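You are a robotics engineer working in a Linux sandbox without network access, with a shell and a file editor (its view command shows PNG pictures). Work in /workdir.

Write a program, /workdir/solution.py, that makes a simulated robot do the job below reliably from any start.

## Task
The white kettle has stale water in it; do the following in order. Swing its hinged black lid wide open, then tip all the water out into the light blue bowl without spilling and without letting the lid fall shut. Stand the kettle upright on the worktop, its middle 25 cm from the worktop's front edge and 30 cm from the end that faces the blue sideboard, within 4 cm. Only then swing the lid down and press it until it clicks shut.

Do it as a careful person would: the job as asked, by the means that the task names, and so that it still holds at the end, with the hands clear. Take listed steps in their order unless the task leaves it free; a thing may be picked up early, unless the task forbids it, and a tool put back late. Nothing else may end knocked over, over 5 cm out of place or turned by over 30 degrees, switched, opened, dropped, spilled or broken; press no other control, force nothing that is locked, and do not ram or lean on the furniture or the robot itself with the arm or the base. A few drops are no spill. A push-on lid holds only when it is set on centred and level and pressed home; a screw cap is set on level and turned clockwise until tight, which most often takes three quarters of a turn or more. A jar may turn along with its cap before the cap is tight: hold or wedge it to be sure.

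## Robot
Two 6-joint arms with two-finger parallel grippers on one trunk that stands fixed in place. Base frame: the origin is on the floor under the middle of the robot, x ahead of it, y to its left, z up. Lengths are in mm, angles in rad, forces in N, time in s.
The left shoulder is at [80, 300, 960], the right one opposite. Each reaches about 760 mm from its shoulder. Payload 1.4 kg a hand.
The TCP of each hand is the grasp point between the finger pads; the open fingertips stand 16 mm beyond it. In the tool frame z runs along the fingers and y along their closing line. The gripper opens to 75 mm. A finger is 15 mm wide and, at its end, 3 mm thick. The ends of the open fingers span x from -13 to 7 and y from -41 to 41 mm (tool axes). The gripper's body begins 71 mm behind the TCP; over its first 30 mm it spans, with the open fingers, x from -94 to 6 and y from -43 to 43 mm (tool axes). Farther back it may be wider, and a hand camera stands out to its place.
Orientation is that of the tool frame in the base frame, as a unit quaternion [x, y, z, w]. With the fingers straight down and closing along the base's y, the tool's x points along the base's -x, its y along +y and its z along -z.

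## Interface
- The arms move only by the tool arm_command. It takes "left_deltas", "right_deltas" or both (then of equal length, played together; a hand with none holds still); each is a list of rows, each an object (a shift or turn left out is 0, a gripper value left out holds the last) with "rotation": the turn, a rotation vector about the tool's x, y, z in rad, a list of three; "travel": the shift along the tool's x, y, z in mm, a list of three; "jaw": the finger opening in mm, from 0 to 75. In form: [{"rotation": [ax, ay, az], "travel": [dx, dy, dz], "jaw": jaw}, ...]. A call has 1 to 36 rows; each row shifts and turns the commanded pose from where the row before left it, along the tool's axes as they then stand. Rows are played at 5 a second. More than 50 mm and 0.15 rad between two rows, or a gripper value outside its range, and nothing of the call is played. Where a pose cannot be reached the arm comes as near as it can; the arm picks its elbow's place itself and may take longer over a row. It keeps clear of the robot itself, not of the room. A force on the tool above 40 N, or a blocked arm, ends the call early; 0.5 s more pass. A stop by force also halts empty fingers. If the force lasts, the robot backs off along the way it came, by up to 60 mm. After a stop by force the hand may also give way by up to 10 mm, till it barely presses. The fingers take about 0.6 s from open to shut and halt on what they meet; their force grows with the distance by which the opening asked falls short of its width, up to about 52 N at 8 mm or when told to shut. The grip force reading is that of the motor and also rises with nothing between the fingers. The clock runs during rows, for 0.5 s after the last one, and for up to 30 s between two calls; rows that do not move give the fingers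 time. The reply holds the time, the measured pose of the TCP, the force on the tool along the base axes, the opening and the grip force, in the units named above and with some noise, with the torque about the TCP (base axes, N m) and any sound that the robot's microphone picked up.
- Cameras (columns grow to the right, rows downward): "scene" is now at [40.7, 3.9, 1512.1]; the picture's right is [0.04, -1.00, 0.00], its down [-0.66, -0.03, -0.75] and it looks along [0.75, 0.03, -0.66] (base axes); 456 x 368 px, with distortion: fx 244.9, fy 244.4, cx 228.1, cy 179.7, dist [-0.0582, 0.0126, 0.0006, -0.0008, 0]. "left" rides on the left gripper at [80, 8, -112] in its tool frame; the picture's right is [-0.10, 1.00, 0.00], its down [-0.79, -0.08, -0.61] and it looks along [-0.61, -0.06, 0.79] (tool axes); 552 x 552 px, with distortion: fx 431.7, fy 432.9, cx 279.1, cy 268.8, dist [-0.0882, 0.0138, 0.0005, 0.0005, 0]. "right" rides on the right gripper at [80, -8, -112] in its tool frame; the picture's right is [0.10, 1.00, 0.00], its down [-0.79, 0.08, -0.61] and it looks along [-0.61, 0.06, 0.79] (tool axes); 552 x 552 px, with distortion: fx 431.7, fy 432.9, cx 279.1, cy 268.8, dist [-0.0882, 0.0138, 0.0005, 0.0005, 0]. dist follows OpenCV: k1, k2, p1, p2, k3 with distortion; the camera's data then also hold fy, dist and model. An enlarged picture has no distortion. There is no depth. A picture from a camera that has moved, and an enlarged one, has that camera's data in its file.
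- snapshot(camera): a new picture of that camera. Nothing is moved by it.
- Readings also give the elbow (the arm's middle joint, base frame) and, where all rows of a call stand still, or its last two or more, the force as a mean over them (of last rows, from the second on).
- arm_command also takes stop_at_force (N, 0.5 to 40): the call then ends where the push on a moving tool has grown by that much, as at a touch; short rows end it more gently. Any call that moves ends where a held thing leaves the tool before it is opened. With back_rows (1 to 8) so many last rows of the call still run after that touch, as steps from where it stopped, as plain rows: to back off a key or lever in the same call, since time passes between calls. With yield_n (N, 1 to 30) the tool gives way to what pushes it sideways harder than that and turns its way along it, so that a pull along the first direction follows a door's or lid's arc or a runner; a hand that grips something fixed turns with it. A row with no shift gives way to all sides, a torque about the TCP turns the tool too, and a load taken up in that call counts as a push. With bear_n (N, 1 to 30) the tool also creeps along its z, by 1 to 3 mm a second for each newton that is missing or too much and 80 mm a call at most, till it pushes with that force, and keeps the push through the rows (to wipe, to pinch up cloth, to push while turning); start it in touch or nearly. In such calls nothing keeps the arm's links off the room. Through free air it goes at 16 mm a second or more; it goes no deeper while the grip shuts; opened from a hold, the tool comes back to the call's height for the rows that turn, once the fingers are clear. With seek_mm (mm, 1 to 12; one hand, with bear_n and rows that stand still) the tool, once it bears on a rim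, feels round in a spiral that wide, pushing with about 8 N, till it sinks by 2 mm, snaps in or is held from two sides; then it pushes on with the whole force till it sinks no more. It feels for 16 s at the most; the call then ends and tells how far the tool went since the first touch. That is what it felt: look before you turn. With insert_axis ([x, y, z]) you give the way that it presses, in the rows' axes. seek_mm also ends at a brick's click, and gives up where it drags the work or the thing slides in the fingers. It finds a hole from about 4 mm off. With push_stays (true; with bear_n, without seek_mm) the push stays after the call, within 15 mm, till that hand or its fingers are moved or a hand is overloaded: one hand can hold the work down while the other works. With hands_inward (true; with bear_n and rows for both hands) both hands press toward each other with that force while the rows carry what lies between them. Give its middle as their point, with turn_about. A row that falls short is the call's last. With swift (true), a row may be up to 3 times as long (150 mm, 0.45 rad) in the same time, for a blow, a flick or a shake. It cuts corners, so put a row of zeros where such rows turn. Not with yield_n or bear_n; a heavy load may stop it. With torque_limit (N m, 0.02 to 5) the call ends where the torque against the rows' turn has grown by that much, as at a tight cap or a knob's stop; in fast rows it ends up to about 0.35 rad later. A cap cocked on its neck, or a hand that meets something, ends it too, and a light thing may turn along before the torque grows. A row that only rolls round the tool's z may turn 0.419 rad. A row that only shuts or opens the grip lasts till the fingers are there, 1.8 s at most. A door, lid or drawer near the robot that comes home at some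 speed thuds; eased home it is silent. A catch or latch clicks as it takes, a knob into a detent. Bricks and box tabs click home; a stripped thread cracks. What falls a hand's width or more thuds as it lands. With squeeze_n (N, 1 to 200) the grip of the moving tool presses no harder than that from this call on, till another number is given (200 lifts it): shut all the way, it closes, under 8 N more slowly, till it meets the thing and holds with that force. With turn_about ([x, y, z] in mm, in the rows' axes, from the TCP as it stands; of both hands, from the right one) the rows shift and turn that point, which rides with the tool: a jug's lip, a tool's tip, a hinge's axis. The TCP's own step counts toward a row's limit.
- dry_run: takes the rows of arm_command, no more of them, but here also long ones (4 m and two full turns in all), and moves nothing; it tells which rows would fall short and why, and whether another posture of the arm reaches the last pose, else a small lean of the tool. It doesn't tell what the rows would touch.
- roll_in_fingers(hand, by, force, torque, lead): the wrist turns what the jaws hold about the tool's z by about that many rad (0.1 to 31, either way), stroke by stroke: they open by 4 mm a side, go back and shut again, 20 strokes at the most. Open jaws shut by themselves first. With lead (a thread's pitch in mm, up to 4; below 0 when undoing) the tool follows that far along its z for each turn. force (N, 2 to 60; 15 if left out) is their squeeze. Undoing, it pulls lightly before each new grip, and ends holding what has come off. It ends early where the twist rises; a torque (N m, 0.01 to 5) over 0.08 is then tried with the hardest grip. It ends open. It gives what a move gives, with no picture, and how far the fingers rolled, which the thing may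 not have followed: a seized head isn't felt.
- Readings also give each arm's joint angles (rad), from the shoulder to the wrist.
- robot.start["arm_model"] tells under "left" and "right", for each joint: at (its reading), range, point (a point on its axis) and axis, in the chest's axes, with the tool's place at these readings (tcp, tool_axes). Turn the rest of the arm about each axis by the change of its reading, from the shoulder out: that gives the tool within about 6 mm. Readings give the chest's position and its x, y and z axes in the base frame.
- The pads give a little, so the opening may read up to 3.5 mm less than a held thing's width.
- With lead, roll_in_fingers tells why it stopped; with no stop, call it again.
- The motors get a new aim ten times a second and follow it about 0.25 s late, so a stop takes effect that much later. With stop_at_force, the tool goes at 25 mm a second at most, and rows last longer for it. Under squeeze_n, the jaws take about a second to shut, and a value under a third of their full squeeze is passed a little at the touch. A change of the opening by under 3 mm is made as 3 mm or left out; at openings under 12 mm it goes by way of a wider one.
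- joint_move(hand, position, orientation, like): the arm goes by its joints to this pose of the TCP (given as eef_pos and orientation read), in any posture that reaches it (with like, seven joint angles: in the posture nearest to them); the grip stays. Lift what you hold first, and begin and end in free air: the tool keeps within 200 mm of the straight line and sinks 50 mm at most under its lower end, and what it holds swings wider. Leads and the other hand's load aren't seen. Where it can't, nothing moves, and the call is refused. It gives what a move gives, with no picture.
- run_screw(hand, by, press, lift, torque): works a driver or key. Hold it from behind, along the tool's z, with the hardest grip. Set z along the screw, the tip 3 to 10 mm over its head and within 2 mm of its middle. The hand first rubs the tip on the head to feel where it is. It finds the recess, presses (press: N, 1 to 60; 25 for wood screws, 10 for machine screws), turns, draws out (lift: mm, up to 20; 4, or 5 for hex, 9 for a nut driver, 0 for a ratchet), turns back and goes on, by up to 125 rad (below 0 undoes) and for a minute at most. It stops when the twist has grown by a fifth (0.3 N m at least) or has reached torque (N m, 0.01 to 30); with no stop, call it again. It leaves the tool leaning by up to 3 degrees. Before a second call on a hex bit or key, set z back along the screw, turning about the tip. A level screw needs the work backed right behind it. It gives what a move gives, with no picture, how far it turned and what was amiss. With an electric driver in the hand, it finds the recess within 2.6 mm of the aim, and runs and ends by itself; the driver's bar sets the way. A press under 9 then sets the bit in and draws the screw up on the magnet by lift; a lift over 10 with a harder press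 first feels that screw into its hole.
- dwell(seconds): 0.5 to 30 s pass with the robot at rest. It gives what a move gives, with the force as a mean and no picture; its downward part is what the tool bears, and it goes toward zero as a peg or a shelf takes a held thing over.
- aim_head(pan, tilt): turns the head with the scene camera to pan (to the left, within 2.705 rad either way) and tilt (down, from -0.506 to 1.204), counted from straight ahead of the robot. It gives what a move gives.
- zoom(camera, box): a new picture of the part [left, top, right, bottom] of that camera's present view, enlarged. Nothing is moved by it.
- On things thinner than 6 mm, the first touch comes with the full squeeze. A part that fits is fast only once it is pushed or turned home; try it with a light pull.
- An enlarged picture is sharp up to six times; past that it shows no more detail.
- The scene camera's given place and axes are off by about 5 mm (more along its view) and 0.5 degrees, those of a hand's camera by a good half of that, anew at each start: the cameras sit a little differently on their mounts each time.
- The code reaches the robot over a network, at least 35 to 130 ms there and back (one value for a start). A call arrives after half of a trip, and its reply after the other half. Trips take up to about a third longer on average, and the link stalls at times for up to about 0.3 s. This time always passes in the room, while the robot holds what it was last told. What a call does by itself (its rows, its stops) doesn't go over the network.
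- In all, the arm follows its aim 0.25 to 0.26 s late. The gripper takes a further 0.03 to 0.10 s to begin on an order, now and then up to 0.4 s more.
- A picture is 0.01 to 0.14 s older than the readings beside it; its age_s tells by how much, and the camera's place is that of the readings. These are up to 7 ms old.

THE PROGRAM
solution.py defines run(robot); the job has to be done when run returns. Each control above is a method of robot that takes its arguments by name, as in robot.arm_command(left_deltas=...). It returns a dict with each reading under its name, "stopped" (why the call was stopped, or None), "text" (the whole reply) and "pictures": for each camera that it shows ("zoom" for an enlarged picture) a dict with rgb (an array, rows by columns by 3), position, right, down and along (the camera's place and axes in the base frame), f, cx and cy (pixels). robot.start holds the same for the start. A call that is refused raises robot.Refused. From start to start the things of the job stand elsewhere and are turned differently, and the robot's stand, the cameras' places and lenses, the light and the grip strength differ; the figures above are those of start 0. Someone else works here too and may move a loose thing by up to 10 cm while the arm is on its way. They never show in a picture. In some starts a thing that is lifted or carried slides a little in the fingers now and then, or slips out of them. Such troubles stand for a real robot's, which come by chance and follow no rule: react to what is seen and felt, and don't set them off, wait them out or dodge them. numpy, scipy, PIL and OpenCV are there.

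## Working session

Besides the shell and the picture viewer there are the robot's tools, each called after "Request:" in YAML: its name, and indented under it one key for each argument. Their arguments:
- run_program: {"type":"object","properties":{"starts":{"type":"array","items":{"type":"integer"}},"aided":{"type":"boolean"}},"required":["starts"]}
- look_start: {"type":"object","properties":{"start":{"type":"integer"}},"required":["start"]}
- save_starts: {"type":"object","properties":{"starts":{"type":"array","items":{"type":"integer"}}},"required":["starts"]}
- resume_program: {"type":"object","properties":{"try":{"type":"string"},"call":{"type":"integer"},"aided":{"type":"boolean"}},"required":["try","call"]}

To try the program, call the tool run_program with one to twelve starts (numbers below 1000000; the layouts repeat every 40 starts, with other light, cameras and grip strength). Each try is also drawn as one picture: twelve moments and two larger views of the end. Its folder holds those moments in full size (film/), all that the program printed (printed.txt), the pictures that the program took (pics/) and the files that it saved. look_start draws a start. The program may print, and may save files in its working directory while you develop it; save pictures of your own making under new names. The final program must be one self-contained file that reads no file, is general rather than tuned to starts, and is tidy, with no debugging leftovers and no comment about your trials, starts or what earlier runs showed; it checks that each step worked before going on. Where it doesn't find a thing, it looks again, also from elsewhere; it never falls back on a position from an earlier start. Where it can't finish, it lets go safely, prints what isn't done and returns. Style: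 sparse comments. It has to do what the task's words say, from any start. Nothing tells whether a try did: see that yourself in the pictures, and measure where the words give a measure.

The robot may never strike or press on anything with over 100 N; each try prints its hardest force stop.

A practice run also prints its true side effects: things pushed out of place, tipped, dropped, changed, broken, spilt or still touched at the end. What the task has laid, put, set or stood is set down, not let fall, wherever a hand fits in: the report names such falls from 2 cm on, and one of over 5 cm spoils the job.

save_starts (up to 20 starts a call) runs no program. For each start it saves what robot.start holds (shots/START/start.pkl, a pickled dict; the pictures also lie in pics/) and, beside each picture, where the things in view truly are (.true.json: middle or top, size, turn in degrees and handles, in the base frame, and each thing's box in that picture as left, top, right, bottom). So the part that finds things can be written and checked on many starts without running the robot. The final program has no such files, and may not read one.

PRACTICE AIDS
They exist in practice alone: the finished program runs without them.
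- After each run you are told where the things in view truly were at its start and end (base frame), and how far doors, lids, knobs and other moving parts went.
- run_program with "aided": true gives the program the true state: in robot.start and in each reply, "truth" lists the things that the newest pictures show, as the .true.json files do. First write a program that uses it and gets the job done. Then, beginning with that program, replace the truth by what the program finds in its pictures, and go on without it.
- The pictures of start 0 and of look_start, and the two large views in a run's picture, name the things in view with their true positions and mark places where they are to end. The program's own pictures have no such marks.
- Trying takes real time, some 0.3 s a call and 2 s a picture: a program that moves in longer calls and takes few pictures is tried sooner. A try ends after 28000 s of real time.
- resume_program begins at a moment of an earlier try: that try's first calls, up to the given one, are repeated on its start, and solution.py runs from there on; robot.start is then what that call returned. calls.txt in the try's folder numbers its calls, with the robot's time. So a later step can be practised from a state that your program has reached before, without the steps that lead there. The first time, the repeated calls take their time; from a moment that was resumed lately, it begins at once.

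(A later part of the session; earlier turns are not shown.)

```bash
cd /workdir && cat mk.sh && wc -l src/* && cat src/a_geo.py src/b_model.py
```

```text
#!/bin/sh
# mk.sh dev | final
cd /workdir
if [ "$1" = final ]; then cat src/[a-y]_*.py > solution.py; else cat src/[a-z]_*.py > solution.py; fi
python3 -c "import ast;ast.parse(open('solution.py').read())" && wc -l solution.py
  186 src/a_geo.py
  119 src/b_model.py
  221 src/c_vis.py
  194 src/d_plan.py
  125 src/e_arm.py
  292 src/f_job.py
   75 src/z_dev.py
 1212 total
"""Opens the kettle, empties it into the bowl, stands it on its place and clicks the lid shut.

Lengths are in mm, angles in rad, poses are 4 x 4 matrices in the base frame. The kettle's own
frame has its origin under its axis, z up and x toward the handle.
"""
import itertools
import time
from collections import namedtuple

import cv2
import numpy as np
from scipy.ndimage import gaussian_filter1d, map_coordinates, minimum_filter1d
from scipy.spatial.transform import Rotation

X, Y, Z = np.eye(3)
DEG = np.pi / 180


class Setback(Exception):
    """A step did not work out; the scene has to be looked at afresh."""


# ---------------------------------------------------------------- geometry

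def unit(v):
    return v / (np.linalg.norm(v, axis=-1, keepdims=True) + 1e-9)


def level(angle):
    return np.stack([np.cos(angle), np.sin(angle), 0 * angle], -1)


def rot(axis, angle):
    return Rotation.from_rotvec(np.asarray(axis) * angle).as_matrix()


def pose(R=np.eye(3), p=(0, 0, 0)):
    T = np.eye(4)
    T[:3, :3], T[:3, 3] = R, p
    return T


def move(T, pts):
    shift = T[..., None, :3, 3] if np.ndim(pts) > 1 else T[..., :3, 3]
    return pts @ np.swapaxes(T[..., :3, :3], -1, -2) + shift


def shifted(T, by):
    return pose(p=by) @ T


def backed(T, distance):
    return T @ pose(p=-distance * Z)


def turn_between(A, B):
    return Rotation.from_matrix(A[:3, :3].T @ B[:3, :3]).as_rotvec()


def gap(A, B):
    return np.linalg.norm(B[:3, 3] - A[:3, 3]), np.linalg.norm(turn_between(A, B))


def blend(A, B, u):
    return pose(A[:3, :3] @ rot(turn_between(A, B), u), A[:3, 3] + (B[:3, 3] - A[:3, 3]) * u)


def eased(n):
    u = np.arange(1, n + 1) / n
    return u * u * (3 - 2 * u)


def wrap(angle):
    return (angle + np.pi) % (2 * np.pi) - np.pi


def yaw_of(T):
    return np.arctan2(T[1, 0], T[0, 0])


def tilt_of(T):
    return np.arccos(np.clip(T[2, 2], -1, 1))


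def pointing(azimuth, down):
    """Tool axes with the fingers toward an azimuth, dipped by an angle, the camera below them."""
    return rot(Z, azimuth) @ rot(Y, np.pi / 2 + down)


# ---------------------------------------------------------------- the arms

SIDE = {"left": -1.0, "right": 1.0}
UPPER, FORE, FORE_BEND, WRIST = 264.0, 252.2, 0.2402, 74.0
TCP_OFF = np.array([44.0, 0.0, 166.3])
LIMITS = np.array([[-2.583, 3.019], [-1.536, 2.059], [0.035, 3.054],
                   [-1.536, 1.536], [0.035, 3.107], [-2.059, 2.059]])
GIVE = np.array([0, 0.12, 0.21, 0.8, 0.8, 0.8]) / 1000  # joint sag in rad per mm of the kettle's lever
HAND_BALLS = np.array([[-3, 27, 5, 12], [-3, -27, 5, 12], [-10, 25, -25, 19], [-10, -25, -25, 19],
                       [-20, 22, -55, 27], [-20, -22, -55, 27], [-22, 33, -95, 32], [-22, -33, -95, 32],
                       [-66, 33, -95, 32], [-66, -33, -95, 32], [-44, 0, -125, 38], [-50, 0, -166, 45],
                       [-95, 0, -166, 38], [30, 0, -112, 13], [55, 0, -112, 13], [80, 0, -112, 20]], float)


def arm_foot(hand):
    return np.array([60, -300 * SIDE[hand], 960.0])


def forward(hand, q):
    s = SIDE[hand]
    pitch = q[1] + q[2] + q[3]
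    angles = np.array([np.pi / 2, q[1], q[1] + q[2] - FORE_BEND, pitch])
    links = np.array([20, UPPER, FORE, WRIST])
    wrist = arm_foot(hand) + level(s * q[0]) * (links @ np.sin(angles)) + Z * (links @ np.cos(angles))
    R = rot(Z, s * q[0]) @ rot(Y, pitch) @ rot(X, s * (q[4] - np.pi / 2)) @ rot(Z, s * q[5])
    return pose(R, wrist + R @ TCP_OFF)


def inverse(hand, T):
    """Joint angles and the places of shoulder, elbow and the two wrist joints, for poses [..., 4, 4]."""
    s, R = SIDE[hand], T[..., :3, :3]
    wrist = T[..., :3, 3] - R @ TCP_OFF
    d = wrist - arm_foot(hand)
    azimuth = np.arctan2(d[..., 1], d[..., 0])
    out = level(azimuth)
    ahead, side = (np.einsum("...i,...ij->...j", v, R) for v in (out, np.cross(Z, out)))
    pitch = wrap(np.arctan2(ahead[..., 2], R[..., 2, 2]) - 2) + 2
    r = np.hypot(d[..., 0], d[..., 1]) - 20 - WRIST * np.sin(pitch)
    h = d[..., 2] - WRIST * np.cos(pitch)
    bend = np.arccos(np.clip((r * r + h * h - UPPER ** 2 - FORE ** 2) / (2 * UPPER * FORE), -1, 1))
    lean = np.arctan2(r, h) - np.arctan2(FORE * np.sin(bend), UPPER + FORE * np.cos(bend))
    q = np.stack([s * azimuth, lean, bend + FORE_BEND, pitch - lean - bend - FORE_BEND,
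                  np.pi / 2 - s * np.arcsin(np.clip(side[..., 2], -1, 1)),
                  s * np.arctan2(side[..., 0], side[..., 1])], -1)
    shoulder = arm_foot(hand) + 20 * out
    elbow = shoulder + UPPER * (np.sin(lean)[..., None] * out + np.cos(lean)[..., None] * Z)
    return q, np.stack([shoulder, elbow, shoulder + r[..., None] * out + h[..., None] * Z, wrist], -2)


def sag(hand, T, centre):
    """How far the joints give under the kettle's weight, borne at a point of the tool's frame."""
    q, joints = inverse(hand, T)
    out = level(SIDE[hand] * q[..., 0])
    side, pitch = np.cross(Z, out), q[..., 1:4].sum(-1, keepdims=True)
    axes = np.stack([0 * side, side, side, side, SIDE[hand] * (np.cos(pitch) * out - np.sin(pitch) * Z),
                     SIDE[hand] * T[..., :3, 2]], -2)
    levers = move(T, centre)[..., None, :] - joints[..., [0, 0, 1, 2, 3, 3], :]
    return GIVE * (np.cross(levers, -Z) * axes).sum(-1)


def arm_balls(hand, T):
    """Centres and radii of balls that cover the hand and the arm."""
    joints = inverse(hand, T)[1]
    along = [joints[..., i, :] * (1 - u) + joints[..., i + 1, :] * u
             for i, n in enumerate((5, 6, 2)) for u in np.arange(n) / n]
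    centres = np.concatenate([move(T, HAND_BALLS[:, :3]), np.stack(along, -2)], -2)
    return centres, np.r_[HAND_BALLS[:, 3], np.full(len(along), 44.0)]


def comfort(hand, T, load_at=None):
    """1 or more well within the arm's reach, 0 at a joint's end or with the elbow nearly straight."""
    q = inverse(hand, T)[0]
    slack = (q[..., 2] - FORE_BEND - 0.4) / 0.35
    if load_at is not None:
        q = q - sag(hand, T, load_at)
    return np.minimum(slack, (np.minimum(q - LIMITS[:, 0], LIMITS[:, 1] - q).min(-1) - 0.02) / 0.2)


def straight(A, B):
    return lambda u: blend(A, B, u)


def by_joints(hand, A, B):
    a, b = inverse(hand, A)[0], inverse(hand, B)[0]
    return lambda u: forward(hand, a + (b - a) * u)


def samples(curve, n=13):
    return np.array([curve(u) for u in np.linspace(0, 1, n)])


def length_of(curve):
    """In steps of 16 mm or 3 degrees."""
    marks = samples(curve)
    return sum(max(distance / 16, turn / (3 * DEG)) for distance, turn in map(gap, marks, marks[1:]))


# ---------------------------------------------------------------- the things

TOP = 910.0
SLAB = 30.0
BOWL = np.array([[45, 0], [66, 17], [80, 40], [88, 65], [90, 82.0]])
BODY = np.array([[78, 0], [78, 30], [61.5, 196.0]])
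HINGE = np.array([58.0, 0, 199])
KNOB = np.array([-16.0, 0, 222])
LIP = np.array([-81.0, 0, 196])
SWITCH = np.array([52.0, -97, 22])
BAR = np.array([121.5, 0, 140])
WEIGHT_AT = np.array([8.0, 0, 75])
MIDDLE = np.array([14.0, 0, 0])
OPEN = 82 * DEG
THICK = 23.0  # of the handle, and of the knob


def rounded(points, step, blur):
    points = np.asarray(points, float)
    s = np.r_[0, np.cumsum(np.linalg.norm(np.diff(points, axis=0), axis=1))]
    t = np.linspace(0, s[-1], int(s[-1] / step) + 2)
    return gaussian_filter1d(np.column_stack([np.interp(t, s, c) for c in points.T]), blur / step, axis=0, mode="nearest")


def revolved(profile, n=73):
    return profile[:, None, :1] * level(np.linspace(0, 2 * np.pi, n)) + profile[:, None, 1:] * Z


def with_normals(grid):
    return grid, unit(np.cross(np.gradient(grid, axis=1), np.gradient(grid, axis=0)))


def black_parts():
    a = np.linspace(0, 2 * np.pi, 25)[:, None]
    across = np.cross(Y, unit(np.gradient(HANDLE, axis=0)))
    handle = HANDLE[:, None] + 11.3 * (np.cos(a) * across[:, None] + np.sin(a) * Y)
    dome = [[58.5 * u, 208.5 - 7 * u * u] for u in np.linspace(1, 0.01, 8)]
    lid = revolved(rounded([[53, 195], [58.5, 195]] + dome, 1.5, 1.2))
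    lid[..., :2] /= np.maximum(-np.cos(np.linspace(0, 2 * np.pi, 73)) * 58.5 / 44.7, 1)[:, None]  # flat at the spout
    knob = revolved(rounded([[5.2, 207], [5.2, 215.7], [11.9, 218.6], [11.9, 225.2], [0.1, 229.3]], 0.7, 1.5), 25)
    ring = revolved(rounded([[73, 0], [78.2, 0], [78.2, 15.3]], 1.5, 1))
    return {"handle": with_normals(handle), "lid": with_normals(lid),
            "knob": with_normals(knob + KNOB * X), "ring": with_normals(ring)}


HANDLE = rounded([[52, 0, 176.6], [118.9, 0, 184.3], [129.4, 0, 47.7], [66, 0, 34.5]], 0.25, 21.3)
HANDLE = HANDLE[np.linspace(0, len(HANDLE) - 1, 49).astype(int)]
PARTS = black_parts()
BOWL_SHELL = with_normals(revolved(rounded(BOWL, 2, 5)))
KETTLE_BALLS = np.vstack(
    [np.c_[revolved(np.array([[64, 14], [60, 60], [56, 105], [51, 150], [48, 184]]), 13)[:, 1:].reshape(-1, 3), np.full(60, 15)],
     np.c_[HANDLE[12:40:4], np.full(7, 13)], [[*SWITCH, 20], [*LIP + 6 * X, 8], [50, 0, 262, 55]]])


def standing(x, y, yaw):
    return pose(rot(Z, yaw), (x, y, TOP))


def swing(angle):
    R = rot(Y, angle)
    return pose(R, HINGE - R @ HINGE)


def depth_in(pts, lid):
    """Rough signed distances of points in the kettle's frame from its body, its handle and its lid."""
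    x, y, z = np.moveaxis(pts, -1, 0)
    body = np.maximum(np.hypot(x, y) - np.interp(z, BODY[:, 1], BODY[:, 0]), np.maximum(-z, z - 196))
    path = HANDLE[[0, 10, 14, 18, 31, 35, 39, 48], ::2]
    d, ab = pts[..., None, ::2] - path[:-1], np.diff(path, axis=0)
    t = np.clip((d * ab).sum(-1) / (ab * ab).sum(-1), 0, 1)
    handle = np.hypot(np.linalg.norm(d - t[..., None] * ab, axis=-1).min(-1), y) - 11.3
    x, y, z = np.moveaxis(move(swing(-lid), pts), -1, 0)
    r, k = np.hypot(x, y), np.hypot(x - KNOB[0], y)
    u = np.maximum(r / 58.5, -x / 44.7)
    plate = np.max([50 * (u - 1), 195 - z, z - 208.5 + 7 * np.minimum(u, 1) ** 2], axis=0)
    knob = np.minimum(np.maximum(k - 11, abs(z - 222) - 4), np.maximum(k - 5, abs(z - 212) - 8))
    return body, handle, np.minimum(plate, knob)


def contour(part, eye):
    """Points and outward normals where a surface turns away from the eye."""
    P, N = part
    facing = (N * (P - eye)).sum(-1)
    pts, normals = [], []
    for a, b in ((np.s_[:-1], np.s_[1:]), (np.s_[:, :-1], np.s_[:, 1:])):
        hit = facing[a] * facing[b] < 0
        w = (facing[a][hit] / (facing[a][hit] - facing[b][hit]))[:, None]
        pts.append(P[a][hit] * (1 - w) + P[b][hit] * w)
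        normals.append(N[a][hit] * (1 - w) + N[b][hit] * w)
    pts, normals = np.vstack(pts), np.vstack(normals)
    keep = np.unique(np.round(pts / 3), axis=0, return_index=True)[1]
    return pts[keep], unit(normals[keep])


def outline(K, lid, eye):
    """The visible outline of the kettle's black parts in its frame: points, normals, tangents, names."""
    eye = move(np.linalg.inv(K), eye)
    pts, normals, names = [], [], []
    for name, part in PARTS.items():
        S = swing(lid if name in ("lid", "knob") else 0)
        p, n = contour(part, move(np.linalg.inv(S), eye))
        pts.append(move(S, p))
        normals.append(n @ S[:3, :3].T)
        names += [name] * len(p)
    out = level(np.arange(72) * 5 * DEG)
    seam = out * 78 + 15.3 * Z
    seam = seam[(out * unit(eye - seam)).sum(1) > 0.3]
    pts, normals = np.vstack(pts + [seam]), np.vstack(normals + [np.tile(Z, (len(seam), 1))])
    names = np.array(names + ["seam"] * len(seam))
    ray, steps = unit(eye - pts), np.arange(-200, 200, 4.0)
    body, handle, plate = depth_in((pts + 2 * normals)[:, None] + ray[:, None] * steps[:, None], lid)
    hit = np.minimum(body, np.minimum(handle, plate)) < -0.3
    nearest = len(steps) - 1 - np.argmax(hit[:, ::-1], axis=1)
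    on_white = (body[np.arange(len(pts)), nearest] < -0.3) | (names == "seam")
    seen = (~hit.any(1) | on_white & (steps[nearest] < 6)) & (depth_in(pts, lid)[0] > -1.5)
    tangents = unit(np.cross(normals, np.where((names == "seam")[:, None], pts * [1, 1, 0], ray)))
    return pts[seen], normals[seen], tangents[seen], names[seen]
```

```bash
cd /workdir && cat src/c_vis.py
```

```text
# ---------------------------------------------------------------- seeing

Fit = namedtuple("Fit", "kettle lid share lid_share")


def project(pic, pts):
    d = pts - np.asarray(pic["position"])
    depth = np.maximum(d @ pic["along"], 1.0)
    x, y = d @ pic["right"] / depth, d @ pic["down"] / depth
    if pic.get("dist") is not None:
        k1, k2, p1, p2, k3 = pic["dist"]
        r2 = x * x + y * y
        g = 1 + r2 * (k1 + r2 * (k2 + r2 * k3))
        x, y = x * g + 2 * p1 * x * y + p2 * (r2 + 2 * x * x), y * g + p1 * (r2 + 2 * y * y) + 2 * p2 * x * y
    return np.stack([pic["f"] * x + pic["cx"], pic.get("fy", pic["f"]) * y + pic["cy"]], -1)


def sample(image, uv):
    return map_coordinates(image, [uv[..., 1], uv[..., 0]], order=1, cval=np.nan)


def masked(pic, image):
    return np.where(pic["hidden"], np.nan, image) if "hidden" in pic else image


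def blurred(pic):
    return cv2.GaussianBlur(pic["rgb"].astype(np.float32), (0, 0), 0.8)


def lightness(pic):
    return masked(pic, np.log(blurred(pic).max(2) + 25))


def hide(pic, centres, radii):
    """Marks what these balls cover in the picture as not to be used."""
    mask = pic.get("hidden", np.zeros(pic["rgb"].shape[:2], bool)).astype(np.uint8)
    depths = (centres - pic["position"]) @ pic["along"]
    for (u, v), radius, depth in zip(project(pic, centres), radii, depths):
        if depth > 100 and max(abs(u), abs(v)) < 5000:
            cv2.circle(mask, (int(u), int(v)), int(pic["f"] * radius / depth), 1, -1)
    pic["hidden"] = mask > 0


def hide_fingers(pic, tool, opening):
    mask = np.zeros(pic["rgb"].shape[:2], np.uint8)
    finger = np.array([[x, opening / 2 + y, z] for z, back, out in ((16, -6, 3), (-10, -16, 11), (-62, -45, 28))
                       for x in (back, 7) for y in (0, out)])
    body = np.array(list(itertools.product((-94, 7), (-70, 70), (-68, -110))))
    for corners in (finger, finger * [1, -1, 1], body):
        uv = np.clip(project(pic, move(tool, corners)), -2000, 2000)
        cv2.fillConvexPoly(mask, cv2.convexHull(uv.astype(np.int32)), 1)
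    pic["hidden"] = cv2.dilate(mask, np.ones((17, 17), np.uint8)) > 0


def mean_seen(values, axis=-1):
    """Mean in which unseen samples count for a little less than nothing was found there."""
    seen = np.isfinite(values)
    return np.nansum(values, axis) / (0.7 * seen.sum(axis) + 0.3 * seen.shape[axis])


def flat_grid(xs, ys):
    return np.stack(np.meshgrid(xs, ys, [TOP], indexing="ij"), -1).reshape(-1, 3)


def find_worktop(pic):
    """The frame of the worktop's front corner by the sideboard (x to the back, y off its end), and its score."""
    light = lightness(pic)

    def drop(pts, outward, scale):
        step = sample(light, project(pic, pts - 4 * outward)) - sample(light, project(pic, pts + 4 * outward))
        return np.tanh(step / scale)

    along = np.arange(-350, 330, 6.0)[:, None]
    xs, slants = np.arange(330, 640, 1.0), np.arange(-8, 8.1, 0.5) * DEG
    fronts = []
    for back in level(slants):
        edge = xs[:, None, None] * X + along * np.cross(Z, back) + TOP * Z
        fronts.append(mean_seen(drop(edge, -back, 0.15) + drop(edge - SLAB * Z, -back, 0.15)) / 2)
    i, j = np.unravel_index(np.argmax(fronts), np.shape(fronts))
    front = pose(rot(Z, slants[i]), (xs[j], 0, TOP))
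    middle = move(front, flat_grid(range(10, 200, 10), range(-150, 250, 10)) - TOP * Z)
    ys, outward = np.arange(200, 700, 1.0), front[:3, 1]
    edge = move(front, ys[:, None, None] * Y + np.arange(10, 330, 5.0)[:, None] * X)
    shade = sample(light, project(pic, edge - 8 * outward)) - np.nanmedian(sample(light, project(pic, middle)))
    ends = mean_seen(drop(edge, outward, 0.4) * (abs(shade) < 0.45))
    return front @ pose(p=ys[np.argmax(ends)] * Y), min(fronts[i][j], ends.max())


def blueness(pic):
    """Near 1 on the bowl's light blue, near 0 on everything else."""
    rgb = blurred(pic) + 4
    grey = rgb[rgb.min(2) > np.percentile(rgb.min(2), 55)]
    r, g, b = np.moveaxis(np.log(rgb / np.median(grey, axis=0)), -1, 0)
    blue = np.clip((b - r) / 0.3, 0, 1)
    return masked(pic, blue * np.clip(((g - r) / np.maximum(b - r, 0.1) - 0.4) / 0.15, 0, 1) * np.clip((g + 1.0) / 0.3, 0, 1))


def bowl_outline(place, eye):
    out = level(np.arange(72) * 5 * DEG)
    rim = BOWL[-1, 0] * out + BOWL[-1, 1] * Z
    far = (out * unit(eye - place - rim)).sum(1) < 0.1
    pts, normals = contour(BOWL_SHELL, eye - place)
    return np.vstack([rim[far], pts]), np.vstack([out[far], normals])


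def find_bowl(pic, places):
    """The best of the places for the bowl, refined, and how well it fits (0 to 1)."""
    blue, eye = blueness(pic), np.asarray(pic["position"])
    disc = revolved(np.array([[20, 82], [50, 82], [75, 82.0]]), 17).reshape(-1, 3)
    place = places[np.argmax(mean_seen(sample(blue, project(pic, places[:, None] + disc))))]
    for reach, step, band in ((36, 4, 8), (6, 1, 3)):
        pts, normals = bowl_outline(place, eye)
        offsets = np.arange(-reach, reach + 1, step)
        near = flat_grid(place[0] + offsets, place[1] + offsets)
        inner, outer = (sample(blue, project(pic, near[:, None] + pts + s * band * normals)) for s in (-1, 1))
        scores = mean_seen(inner - outer)
        place = near[np.argmax(scores)]
    return place, scores.max()


def kettle_spots(pic, places, count=3):
    """The places that look most like a white body between a dark top and a dark foot."""
    light = lightness(pic)
    light = np.clip((light - np.nanpercentile(light, 75) + 0.55) / 0.35, -1, 1)
    toward = np.arctan2(*(np.asarray(pic["position"]) - places).T[1::-1])[:, None]

    def shade(radius, height, spread):
        pts = places[:, None] + radius * level(toward + np.linspace(-spread, spread, 11)) + height * Z
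        return mean_seen(sample(light, project(pic, pts)))

    white = shade(66, 160, 1) + shade(71, 100, 1) + shade(77, 45, 1) + shade(98, 0, 1)
    scores = white / 2 - shade(42, 200, 2.8) - shade(20, 200, 2.8) - shade(78, 7, 1)
    spots = []
    for _ in range(count):
        spots.append(places[np.argmax(scores)])
        scores[np.linalg.norm(places - spots[-1], axis=1) < 60] = -9
    return spots


def contrast(image, pic, pts, normals, offsets, band):
    inner, outer = (sample(image, project(pic, offsets[:, None] + pts + s * band * normals)) for s in (-1, 1))
    return mean_seen(np.clip(outer - inner, -0.5, 0.5))


def guess_kettle(pic, spot):
    """Coarse poses and lid angles for a kettle near the spot, the likeliest first."""
    image, guesses = lightness(pic), []
    offsets = flat_grid(range(-20, 21, 4), range(-20, 21, 4)) - TOP * Z
    for yaw, lid in itertools.product(np.arange(24) * 15 * DEG, (0, OPEN / 2, OPEN)):
        K = standing(*spot[:2], yaw)
        pts, normals, _, _ = outline(K, lid, pic["position"])
        scores = contrast(image, pic, move(K, pts), normals @ K[:3, :3].T, offsets, 5) * len(pts) ** 0.3
        guesses.append((scores.max(), shifted(K, offsets[np.argmax(scores)]), lid))
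    return [guess[1:] for guess in sorted(guesses, key=lambda guess: -guess[0])]


def find_edges(image, uv, n, reach):
    """The offset along n of the best dark-to-light edge at each point, and its strength."""
    s = np.arange(-reach - 2, reach + 2.1, 0.5)
    v = sample(image, uv[:, None] + n[:, None] * s[:, None])
    s, rows = s[3:-3], np.arange(len(uv))
    rise = np.nan_to_num(v[:, 6:] - v[:, :-6])
    best = np.argmax(np.minimum(rise, 0.5 + 0.3 * rise) * (1 - 0.4 * (s / reach) ** 2), axis=1)
    slope = np.nan_to_num(np.exp(v[:, 5:-1]) - np.exp(v[:, 1:-5]))
    near = abs(np.arange(len(s)) - best[:, None]) <= 3
    peak = np.clip(np.argmax(np.where(near, slope, -1), axis=1), 1, len(s) - 2)
    a, b, c = (slope[rows, peak + i] for i in (-1, 0, 1))
    return s[peak] + 0.5 * np.clip(0.5 * (a - c) / np.minimum(a - 2 * b + c, -1e-6), -1, 1), rise[rows, best]


def match_outline(image, uv, n, search):
    """Offsets that shift, turn and scale an outline in the picture onto dark-to-light edges."""
    rarity = ((n @ n.T > 0.95).sum(1) + 3.0) ** -0.6
    g = np.arange(-search, search + 1, 3.0)
    shifts, spokes = np.stack(np.meshgrid(g, g), -1).reshape(-1, 1, 2), uv - uv.mean(0)
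    best = (-np.inf, 0 * uv)
    for turn, scale in itertools.product(np.linspace(-1, 1, 5) * search / 600, np.linspace(-1, 1, 5) * search / 600):
        offsets = shifts + turn * spokes[:, ::-1] * [1, -1] + scale * spokes
        rise = sample(image, uv + offsets + 3 * n) - sample(image, uv + offsets - 3 * n)
        scores = np.clip(np.nan_to_num(rise), -0.6, 0.6) @ rarity
        best = max(best, (scores.max(), offsets[np.argmax(scores)]), key=lambda match: match[0])
    return best[1]


def fit_kettle(pic, K0, lid0, spread, about, search=0):
    """Refines pose and lid angle on the picture's edges; also gives the share of the outline found,
    in all and of the lid alone.

    spread tells how far off the guess may be: in shift, in turn about the given point, in lid angle.
    search is how many pixels the whole outline may be off in the picture.
    """
    image, spread, x = lightness(pic), np.asarray(spread, float), np.zeros(7)

    def placed(y):
        R = rot(y[3:6] * spread[3:6], 1)
        return pose(R, about - R @ about + y[:3] * spread[:3]) @ K0, lid0 + y[6] * spread[6]

    for reach in (12, 8, 5, 3, 3):
        K, lid = placed(x)
        pts, normals, tangents, names = outline(K, lid, pic["position"])
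        uv = project(pic, move(K, pts))
        n = unit((project(pic, move(K, pts + tangents)) - uv)[:, ::-1] * [1, -1])
        n *= np.sign(((project(pic, move(K, pts + normals)) - uv) * n).sum(1, keepdims=True))
        offsets = match_outline(image, uv, n, search) if search and reach == 12 else 0 * uv
        d, strength = find_edges(image, uv + offsets, n, reach)
        target, weight = uv + offsets + n * d[:, None], np.clip((strength - 0.12) / 0.3, 0, 1)
        hinged = np.isin(names, ("lid", "knob"))

        def misses(y):
            T, angle = placed(y)
            return ((project(pic, move(T, np.where(hinged[:, None], move(swing(angle - lid), pts), pts))) - target) * n).sum(1)

        for i in range(6):
            r = misses(x)
            J = np.column_stack([(misses(x + e * 1e-3) - r) / 1e-3 for e in np.eye(7)])
            w = weight / (1 + (r / (reach / 4 + (abs(offsets).max() + reach) / 4 ** i)) ** 2) ** 2 / 9
            x = x - np.linalg.solve(J.T @ (J * w[:, None]) + np.eye(7), J.T @ (w * r) + x)
    found, seen = (abs(misses(x)) < 2) & (weight > 0.3), np.isfinite(sample(image, uv))
    return Fit(*placed(x), found.sum() / (seen.sum() + 10), found[hinged].sum() / (seen[hinged].sum() + 10))
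```

```bash
cd /workdir && cat src/d_plan.py src/e_arm.py
```

```text
# ---------------------------------------------------------------- planning

BACK = 350.0  # farther from the front edge than this, other things stand on the worktop
STAND_OFFS = (125, 65)
HIGH = 125.0  # the kettle's foot passes over the bowl at this height
LOW = 30.0
TILTS = np.array([20, 45, 65, 80, 92, 110]) * DEG
LIP_HEIGHTS = np.array([216, 104, 60, 36, 25, 22])


def knob_grasp(azimuth, down):
    R = pointing(azimuth, down)
    return pose(R, KNOB + Z - 3 * R[:, 2])


def handle_grasp(azimuth, down=3 * DEG):
    R = pointing(azimuth, down)
    return pose(R, BAR + 14 * R[:, 2])


def weight_in(grasp):
    return move(np.linalg.inv(grasp), WEIGHT_AT)


LID_GRASPS = [(hand, knob_grasp((90 + askew) * DEG, down * DEG), abs(askew) / 200 + 0.2 * (hand == "right"))
              for hand in SIDE for askew in (0, -12, 12, 24) for down in (2, 8)]
TWIST_GRASPS = [(hand, knob_grasp(azimuth * DEG, down * DEG))
                for hand in SIDE for azimuth in range(-130, 131, 10) for down in (8, 2)]
POUR_GRASP = handle_grasp(110 * DEG)
CARRY_GRASPS = [(hand, handle_grasp(side * (90 + askew) * DEG), askew / 100 + 0.2 * (side < 0))
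                for hand in SIDE for side in (1, -1) for askew in (0, 15, 30)]


def stands_about(point, span, step, yaws=np.arange(-150, -39, 10) * DEG):
    offsets = np.arange(-span, span + 1, step)
    return np.array([standing(point[0] + dx, point[1] + dy, yaw) for dx in offsets for dy in offsets for yaw in yaws])


def pouring(bowl, heading, lean, aside, tilt):
    """The kettle tipped toward a heading, its handle leaning to the robot, its lip over the bowl."""
    ahead = level(heading)
    near = np.cross(Z, ahead)
    R = rot(near, tilt) @ rot(Z, heading - lean - np.pi)
    lip = bowl + (BOWL[-1, 1] + np.interp(tilt, TILTS, LIP_HEIGHTS)) * Z - 20 * ahead + aside * near
    return pose(R, lip - R @ LIP)


class Scene:
    """What was last seen, and what can be done there. Marks are 1 for easy and 0 for not possible."""

    def __init__(self, corner, bowl, kettle, lid):
        self.corner, self.bowl, self.kettle, self.lid = corner, bowl, kettle, lid
        self.goal = move(corner, 250 * X - 300 * Y)

    def room(self, centres, radii, lifted=True):
        """A mark for how well these balls keep off the bowl, the worktop and the things at its back."""
        x, y, z = np.moveaxis(move(np.linalg.inv(self.corner), centres), -1, 0)
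        out = np.linalg.norm((centres - self.bowl)[..., :2], axis=-1) - np.interp(z, BOWL[:, 1], BOWL[:, 0])
        over = z - BOWL[-1, 1]
        free = np.where(out > 0, np.hypot(out, np.maximum(over, 0)), over)
        if lifted:
            free = np.minimum(free, np.max([z, -x, y], axis=0))
        behind = np.maximum(BACK - x, z - 300) - radii
        return np.minimum((free - radii - 3) / 25, np.maximum(0.6 + behind / 60, 0.2 + behind / 500)).min(-1)

    def arm_mark(self, hand, T, load_at=None):
        return np.minimum(comfort(hand, T, load_at), self.room(*arm_balls(hand, T)))

    def stand_mark(self, K):
        x, y, _ = np.moveaxis((np.linalg.inv(self.corner) @ K)[..., :3, 3], -1, 0)
        return np.minimum(self.room(move(K, KETTLE_BALLS[:, :3]), KETTLE_BALLS[:, 3], False), (np.minimum(x, -y) - 40) / 50)

    def grasp_mark(self, hand, T, load_at=None):
        return np.min([self.arm_mark(hand, T, load_at)] + [self.arm_mark(hand, backed(T, d)) for d in STAND_OFFS], axis=0)

    def lid_marks(self, K):
        return np.array([np.min([self.grasp_mark(hand, K @ swing(a) @ grasp) for a in (0, OPEN)]
                                + [comfort(hand, K @ swing(OPEN / 2) @ grasp)], axis=0).clip(max=1) - fuss
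                         for hand, grasp, fuss in LID_GRASPS])

    def lift_mark(self, hand, K, grasp):
        return np.minimum(self.grasp_mark(hand, K @ grasp, weight_in(grasp)),
                          comfort(hand, shifted(K, LOW * Z) @ grasp, weight_in(grasp)))

    def ready_mark(self, K):
        """How well the lid can be opened and the kettle be taken up for pouring."""
        mark = self.lift_mark("right", K, POUR_GRASP)
        return mark if self.lid > OPEN / 2 else np.minimum(mark, self.lid_marks(K).max(0))

    def over(self, hand, K, grasp):
        """A pose high enough to pass the bowl, as nearly above a stand as reach and room allow."""
        shifts = np.array([d * level(a * DEG) for d in range(0, 160, 15) for a in (150, 180, 210, 240)])
        ways = np.array([[shifted(K, shift * u + (LOW + (HIGH - LOW) * u) * Z) for u in (0.25, 0.5, 0.75, 1)] for shift in shifts])
        marks = np.minimum(self.arm_mark(hand, ways @ grasp, weight_in(grasp)),
                           self.room(move(ways, KETTLE_BALLS[:, :3]), KETTLE_BALLS[:, 3], False))
        scores = marks.clip(max=0.7).mean(1) + marks.clip(max=0.7).min(1) - np.linalg.norm(shifts, axis=1) / 600
        return ways[np.argmax(scores), -1]


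    def ready_stands(self):
        stands = stands_about(self.kettle[:3, 3], 150, 30)
        way = np.linalg.norm(stands[:, :3, 3] - self.kettle[:3, 3], axis=1)
        return stands, np.minimum(self.ready_mark(stands), self.stand_mark(stands)).clip(max=1) - way / 300

    def handier_stands(self):
        """Ready stands and, as a second choice, stands nearer to both hands."""
        stands, marks = self.ready_stands()
        near = stands_about(self.corner[0, 3] * X + 130 * X + 80 * Y, 40, 20, yaw_of(self.kettle) + np.linspace(-0.6, 0.6, 5))
        return np.r_[stands, near], np.r_[marks, self.stand_mark(near)], np.r_[0 * marks, np.ones(len(near))]

    def goal_stands(self):
        """Poses at the goal, or a little off it, marked by how well the lid can be shut there."""
        stands = stands_about(self.goal, 12, 6)
        way = np.linalg.norm(stands[:, :3, 3] - self.goal, axis=1)
        stands = stands @ pose(p=-MIDDLE)
        return stands, np.minimum(self.lid_marks(stands).max(0), self.stand_mark(stands)), way / 40

    def off_goal(self):
        return np.linalg.norm((move(self.kettle, MIDDLE) - self.goal)[:2])

    def plan_carry(self, stands, marks, costs=0):
        """The hand, the grasp and the one of the stands that go best together, with their mark."""
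        plans = []
        for hand, grasp, fuss in CARRY_GRASPS:
            start = self.lift_mark(hand, self.kettle, grasp)
            if start > 0:
                both = np.minimum(np.minimum(marks, self.lift_mark(hand, stands, grasp)), min(start, 1))
                turn = abs(wrap(np.arctan2(stands[:, 1, 0], stands[:, 0, 0]) - yaw_of(self.kettle)))
                scores = both - costs - fuss - turn / 20 - 9 * (both < 0)
                plans.append((scores.max(), hand, grasp, stands[np.argmax(scores)]))
        if not plans or max(plan[0] for plan in plans) < -5:
            raise Setback("no hand can carry the kettle from where it stands")
        return max(plans, key=lambda plan: plan[0])[1:]

    def plan_set_down(self, hand, grasp):
        """Where this hand stands the kettle: at the goal, or where the left hand can take it on."""
        stands, marks, costs = self.goal_stands()
        direct = np.minimum(marks, self.lift_mark(hand, stands, grasp)).clip(max=1)
        if direct.max() > 0.25:
            return stands[np.argmax(direct - costs - 9 * (direct < 0.25))]
        stands = stands_about(self.goal - 60 * X, 120, 20)
        onward = np.max([self.lift_mark("left", stands, g).clip(max=1) - fuss for _, g, fuss in CARRY_GRASPS[:3]], axis=0)
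        marks = np.min([onward, self.lift_mark(hand, stands, grasp), self.stand_mark(stands)], axis=0)
        return stands[np.argmax(marks - np.linalg.norm(stands[:, :3, 3] - self.goal, axis=1) / 400)]

    def plan_twist(self):
        """The hand, its grasp on the knob and the kettle's poses for one stroke toward a ready stand, or None."""
        stands, marks = self.ready_stands()
        K, target = self.kettle, stands[np.argmax(marks)]
        way, short = (target - K)[:3, 3], wrap(yaw_of(target) - yaw_of(K))
        u, plans = np.linspace(0, 1, 49), []
        for turn in (short, short - np.copysign(2 * np.pi, short)):
            # The kettle slides without tipping only while it also turns, so a long way asks for a wiggle.
            yaws = turn * u + max(np.linalg.norm(way) / 40 - abs(turn), 0) / 4 * np.sin(2 * np.pi * u)
            gone = np.r_[0, np.cumsum(abs(np.diff(yaws)) + 1e-6)]
            route = np.array([standing(*(K[:3, 3] + way * g / gone[-1])[:2], yaw_of(K) + a) for g, a in zip(gone, yaws)])
            marks = np.array([self.grasp_mark(hand, route @ grasp) for hand, grasp in TWIST_GRASPS])
            lasting = np.minimum.accumulate(marks, axis=1).clip(max=1)
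            scores = np.where(lasting > 0.1, u + 0.4 * (u == 1) + 0.3 * lasting, -9)
            scores -= np.array([[0.1 * (hand == "right")] for hand, _ in TWIST_GRASPS])
            i, end = np.unravel_index(np.argmax(scores), scores.shape)
            if gone[end] > 12 * DEG or end == len(u) - 1:
                throughout = minimum_filter1d(marks, int(20 * DEG / gone[1].clip(0.01)) + 2, axis=1).max(0).min()
                mark = min(self.stand_mark(route).min(), 0.6) + np.clip(4 * throughout, 0, 1) - abs(turn) / 8
                plans.append((mark, *TWIST_GRASPS[i], route[:end + 1]))
        return max(plans, key=lambda plan: plan[0])[1:] if plans else None

    def plan_pour(self, grasp):
        """Heading, lean and offset for pouring with this grasp, the last tilt, and their mark."""
        options = np.array(list(itertools.product(np.arange(40, 126, 7.5) * DEG, np.arange(0, 46, 5) * DEG,
                                                  (0, 22, 33, 42), np.array([109, 105]) * DEG)))
        K = np.array([[pouring(self.bowl, *option[:3], tilt) for tilt in (TILTS[0], TILTS[2], option[3])]
                      for option in options])
        marks = np.minimum(self.arm_mark("right", K @ grasp, weight_in(grasp)).min(1), 0.8)
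        room = self.room(move(K, KETTLE_BALLS[:, :3]), KETTLE_BALLS[:, 3]).min(1).clip(max=0.7)
        costs = options[:, 1] / (50 * DEG) + (options[:, 2] / 75) ** 2 + (110 * DEG - options[:, 3]) / (30 * DEG)
        best = np.argmax(marks + 0.5 * room - costs - 3 * (marks < 0.1))
        return options[best], marks[best]

    def plan_travel(self, hand, A, B):
        """Stages for an empty hand from one pose to another, clear of the kettle and all else."""
        def mark(start, end):
            T = samples(by_joints(hand, start, end))[1:]
            centres, radii = arm_balls(hand, T)
            off = np.min(depth_in(move(np.linalg.inv(self.kettle), centres), self.lid), axis=0) - radii
            return min(off.min() / 45, self.room(centres, radii).min(), 1)

        far = max(A, B, key=lambda T: T[0, 3])
        vias = [shifted(backed(far, d), h * Z) for d in (30, 90) for h in (0, 70, 140)]
        routes = [(mark(A, B) + 0.1, [B])]
        routes += [(min(mark(A, via), mark(via, B)), [via, B]) for via in vias if comfort(hand, via) > 0.2]
        return max(routes, key=lambda route: route[0])[1]


# ---------------------------------------------------------------- moving

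class Link:
    """Calls the robot and keeps its latest readings."""

    def __init__(self, robot):
        self.robot, self.reading = robot, dict(robot.start)

    def __call__(self, control, **arguments):
        try:
            reply = getattr(self.robot, control)(**arguments)
        except self.robot.Refused as refusal:
            raise Setback(f"{control} was refused: {refusal}")
        self.reading.update(reply)
        return reply


class Arm:
    """The joints are soft, so the command is bent against the load and against the miss that is left."""

    def __init__(self, link, hand):
        self.link, self.hand = link, hand
        self.aim = self.command = self.pose
        self.load, self.load_at, self.trim = 0.0, np.zeros(3), np.zeros(6)
        self.grasp = None  # the tool in the kettle's frame, while the handle is held
        self.clicked = False
        self.park = pose(pointing(-SIDE[hand] * 50 * DEG, 20 * DEG),
                         arm_foot(hand) + 330 * level(-SIDE[hand] * 50 * DEG) + 170 * Z)

    def read(self, name):
        return self.link.reading[f"{self.hand}_{name}"]

    @property
    def pose(self):
        return pose(Rotation.from_quat(self.read("orientation")).as_matrix(), self.read("eef_pos"))

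    @property
    def kettle(self):
        return self.pose @ np.linalg.inv(self.grasp)

    def holds(self):
        return abs(self.read("gripper_width") - THICK) < 4.5

    def bent(self):
        q = inverse(self.hand, self.aim)[0] - self.load * sag(self.hand, self.aim, self.load_at) + self.trim
        return forward(self.hand, np.clip(q, LIMITS[:, 0] + 0.015, LIMITS[:, 1] - 0.015))

    def check(self, reply):
        self.clicked |= "click" in reply["text"]
        if reply["stopped"] or "out of reach" in reply["text"]:
            self.aim = self.command = self.pose
            self.trim = np.zeros(6)
            raise Setback(reply["stopped"] or "a pose was out of reach")

    def step(self):
        """A short move by the joints to the present aim."""
        command = self.bent()
        reply = self.link("joint_move", hand=self.hand, position=command[:3, 3].tolist(), like=self.read("joint angles"),
                          orientation=Rotation.from_matrix(command[:3, :3]).as_quat().tolist())
        self.command = command
        self.check(reply)

    def send(self, commands, jaw=None, **options):
        rows = []
        for target in commands:
            start, (distance, turn) = self.command, gap(self.command, target)
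            count = int(max(distance / 48, turn / 0.145)) + 1
            for i in range(count):
                last, self.command = self.command, blend(start, target, (i + 1) / count)
                rows.append({"travel": (last[:3, :3].T @ (self.command - last)[:3, 3]).tolist(),
                             "rotation": turn_between(last, self.command).tolist()})
        if jaw is not None:
            rows[0]["jaw"] = jaw
        for i in range(0, len(rows), 36):
            self.check(self.link("arm_command", **{f"{self.hand}_deltas": rows[i:i + 36]}, **options))

    def glide(self, curve, pace=1.0, jaw=None, load=0.0, trim=None):
        """Follows a curve of poses from rest to rest, while load and trim go over to new values."""
        rows = int(length_of(curve) / pace + 8 * abs(load - self.load))
        changes = (self.load, load), (self.trim, self.trim if trim is None else trim)
        calls = rows // 34 + 1
        for call in range(calls):
            commands = []
            for u in (call + eased(max(rows // calls, 4))) / calls:
                self.aim, self.load, self.trim = curve(u), *(a + (b - a) * u for a, b in changes)
                commands.append(self.bent())
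            self.send(commands, jaw)

    def go(self, T, **options):
        self.glide(straight(self.aim, T), **options)

    def bear(self, curve, pace=1.0, load=None):
        """Follows a curve with the kettle, in short joint moves, since rows would take its sag for a block.

        Given a load, it takes the weight up or hands it over; else it takes off the miss as it goes.
        """
        first, trim = self.load, self.trim
        count = int(length_of(curve) / pace + (0 if load is None else 8 * abs(load - first))) + 1
        for u in np.arange(1, count + 1) / count:
            if load is None:
                self.load, self.trim = self.corrected(0.25)
            else:
                self.load, self.trim = first + (load - first) * u, trim * (1 - u * (load < first))
            self.aim = curve(u)
            self.step()
            if not self.holds():
                raise Setback("the kettle has slipped from the fingers")

    def corrected(self, gain):
        """Load and trim that would take this share off the present miss."""
        miss = inverse(self.hand, self.aim)[0] - inverse(self.hand, self.pose)[0]
        give = sag(self.hand, self.aim, self.load_at)
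        more = -miss @ give / (give @ give) if self.load > 0.3 else 0.0
        return np.clip(self.load + gain * more, 0, 1.6), np.clip(self.trim + gain * (miss + more * give), -0.1, 0.1)

    def jaws(self, opening, **options):
        self.send([self.command], opening, **options)

    def let_go(self, opening):
        """Takes the strain off the joints, so that the hand does not spring, and opens the fingers."""
        self.grasp = None
        self.go(self.pose, trim=np.zeros(6))
        self.jaws(opening)
```

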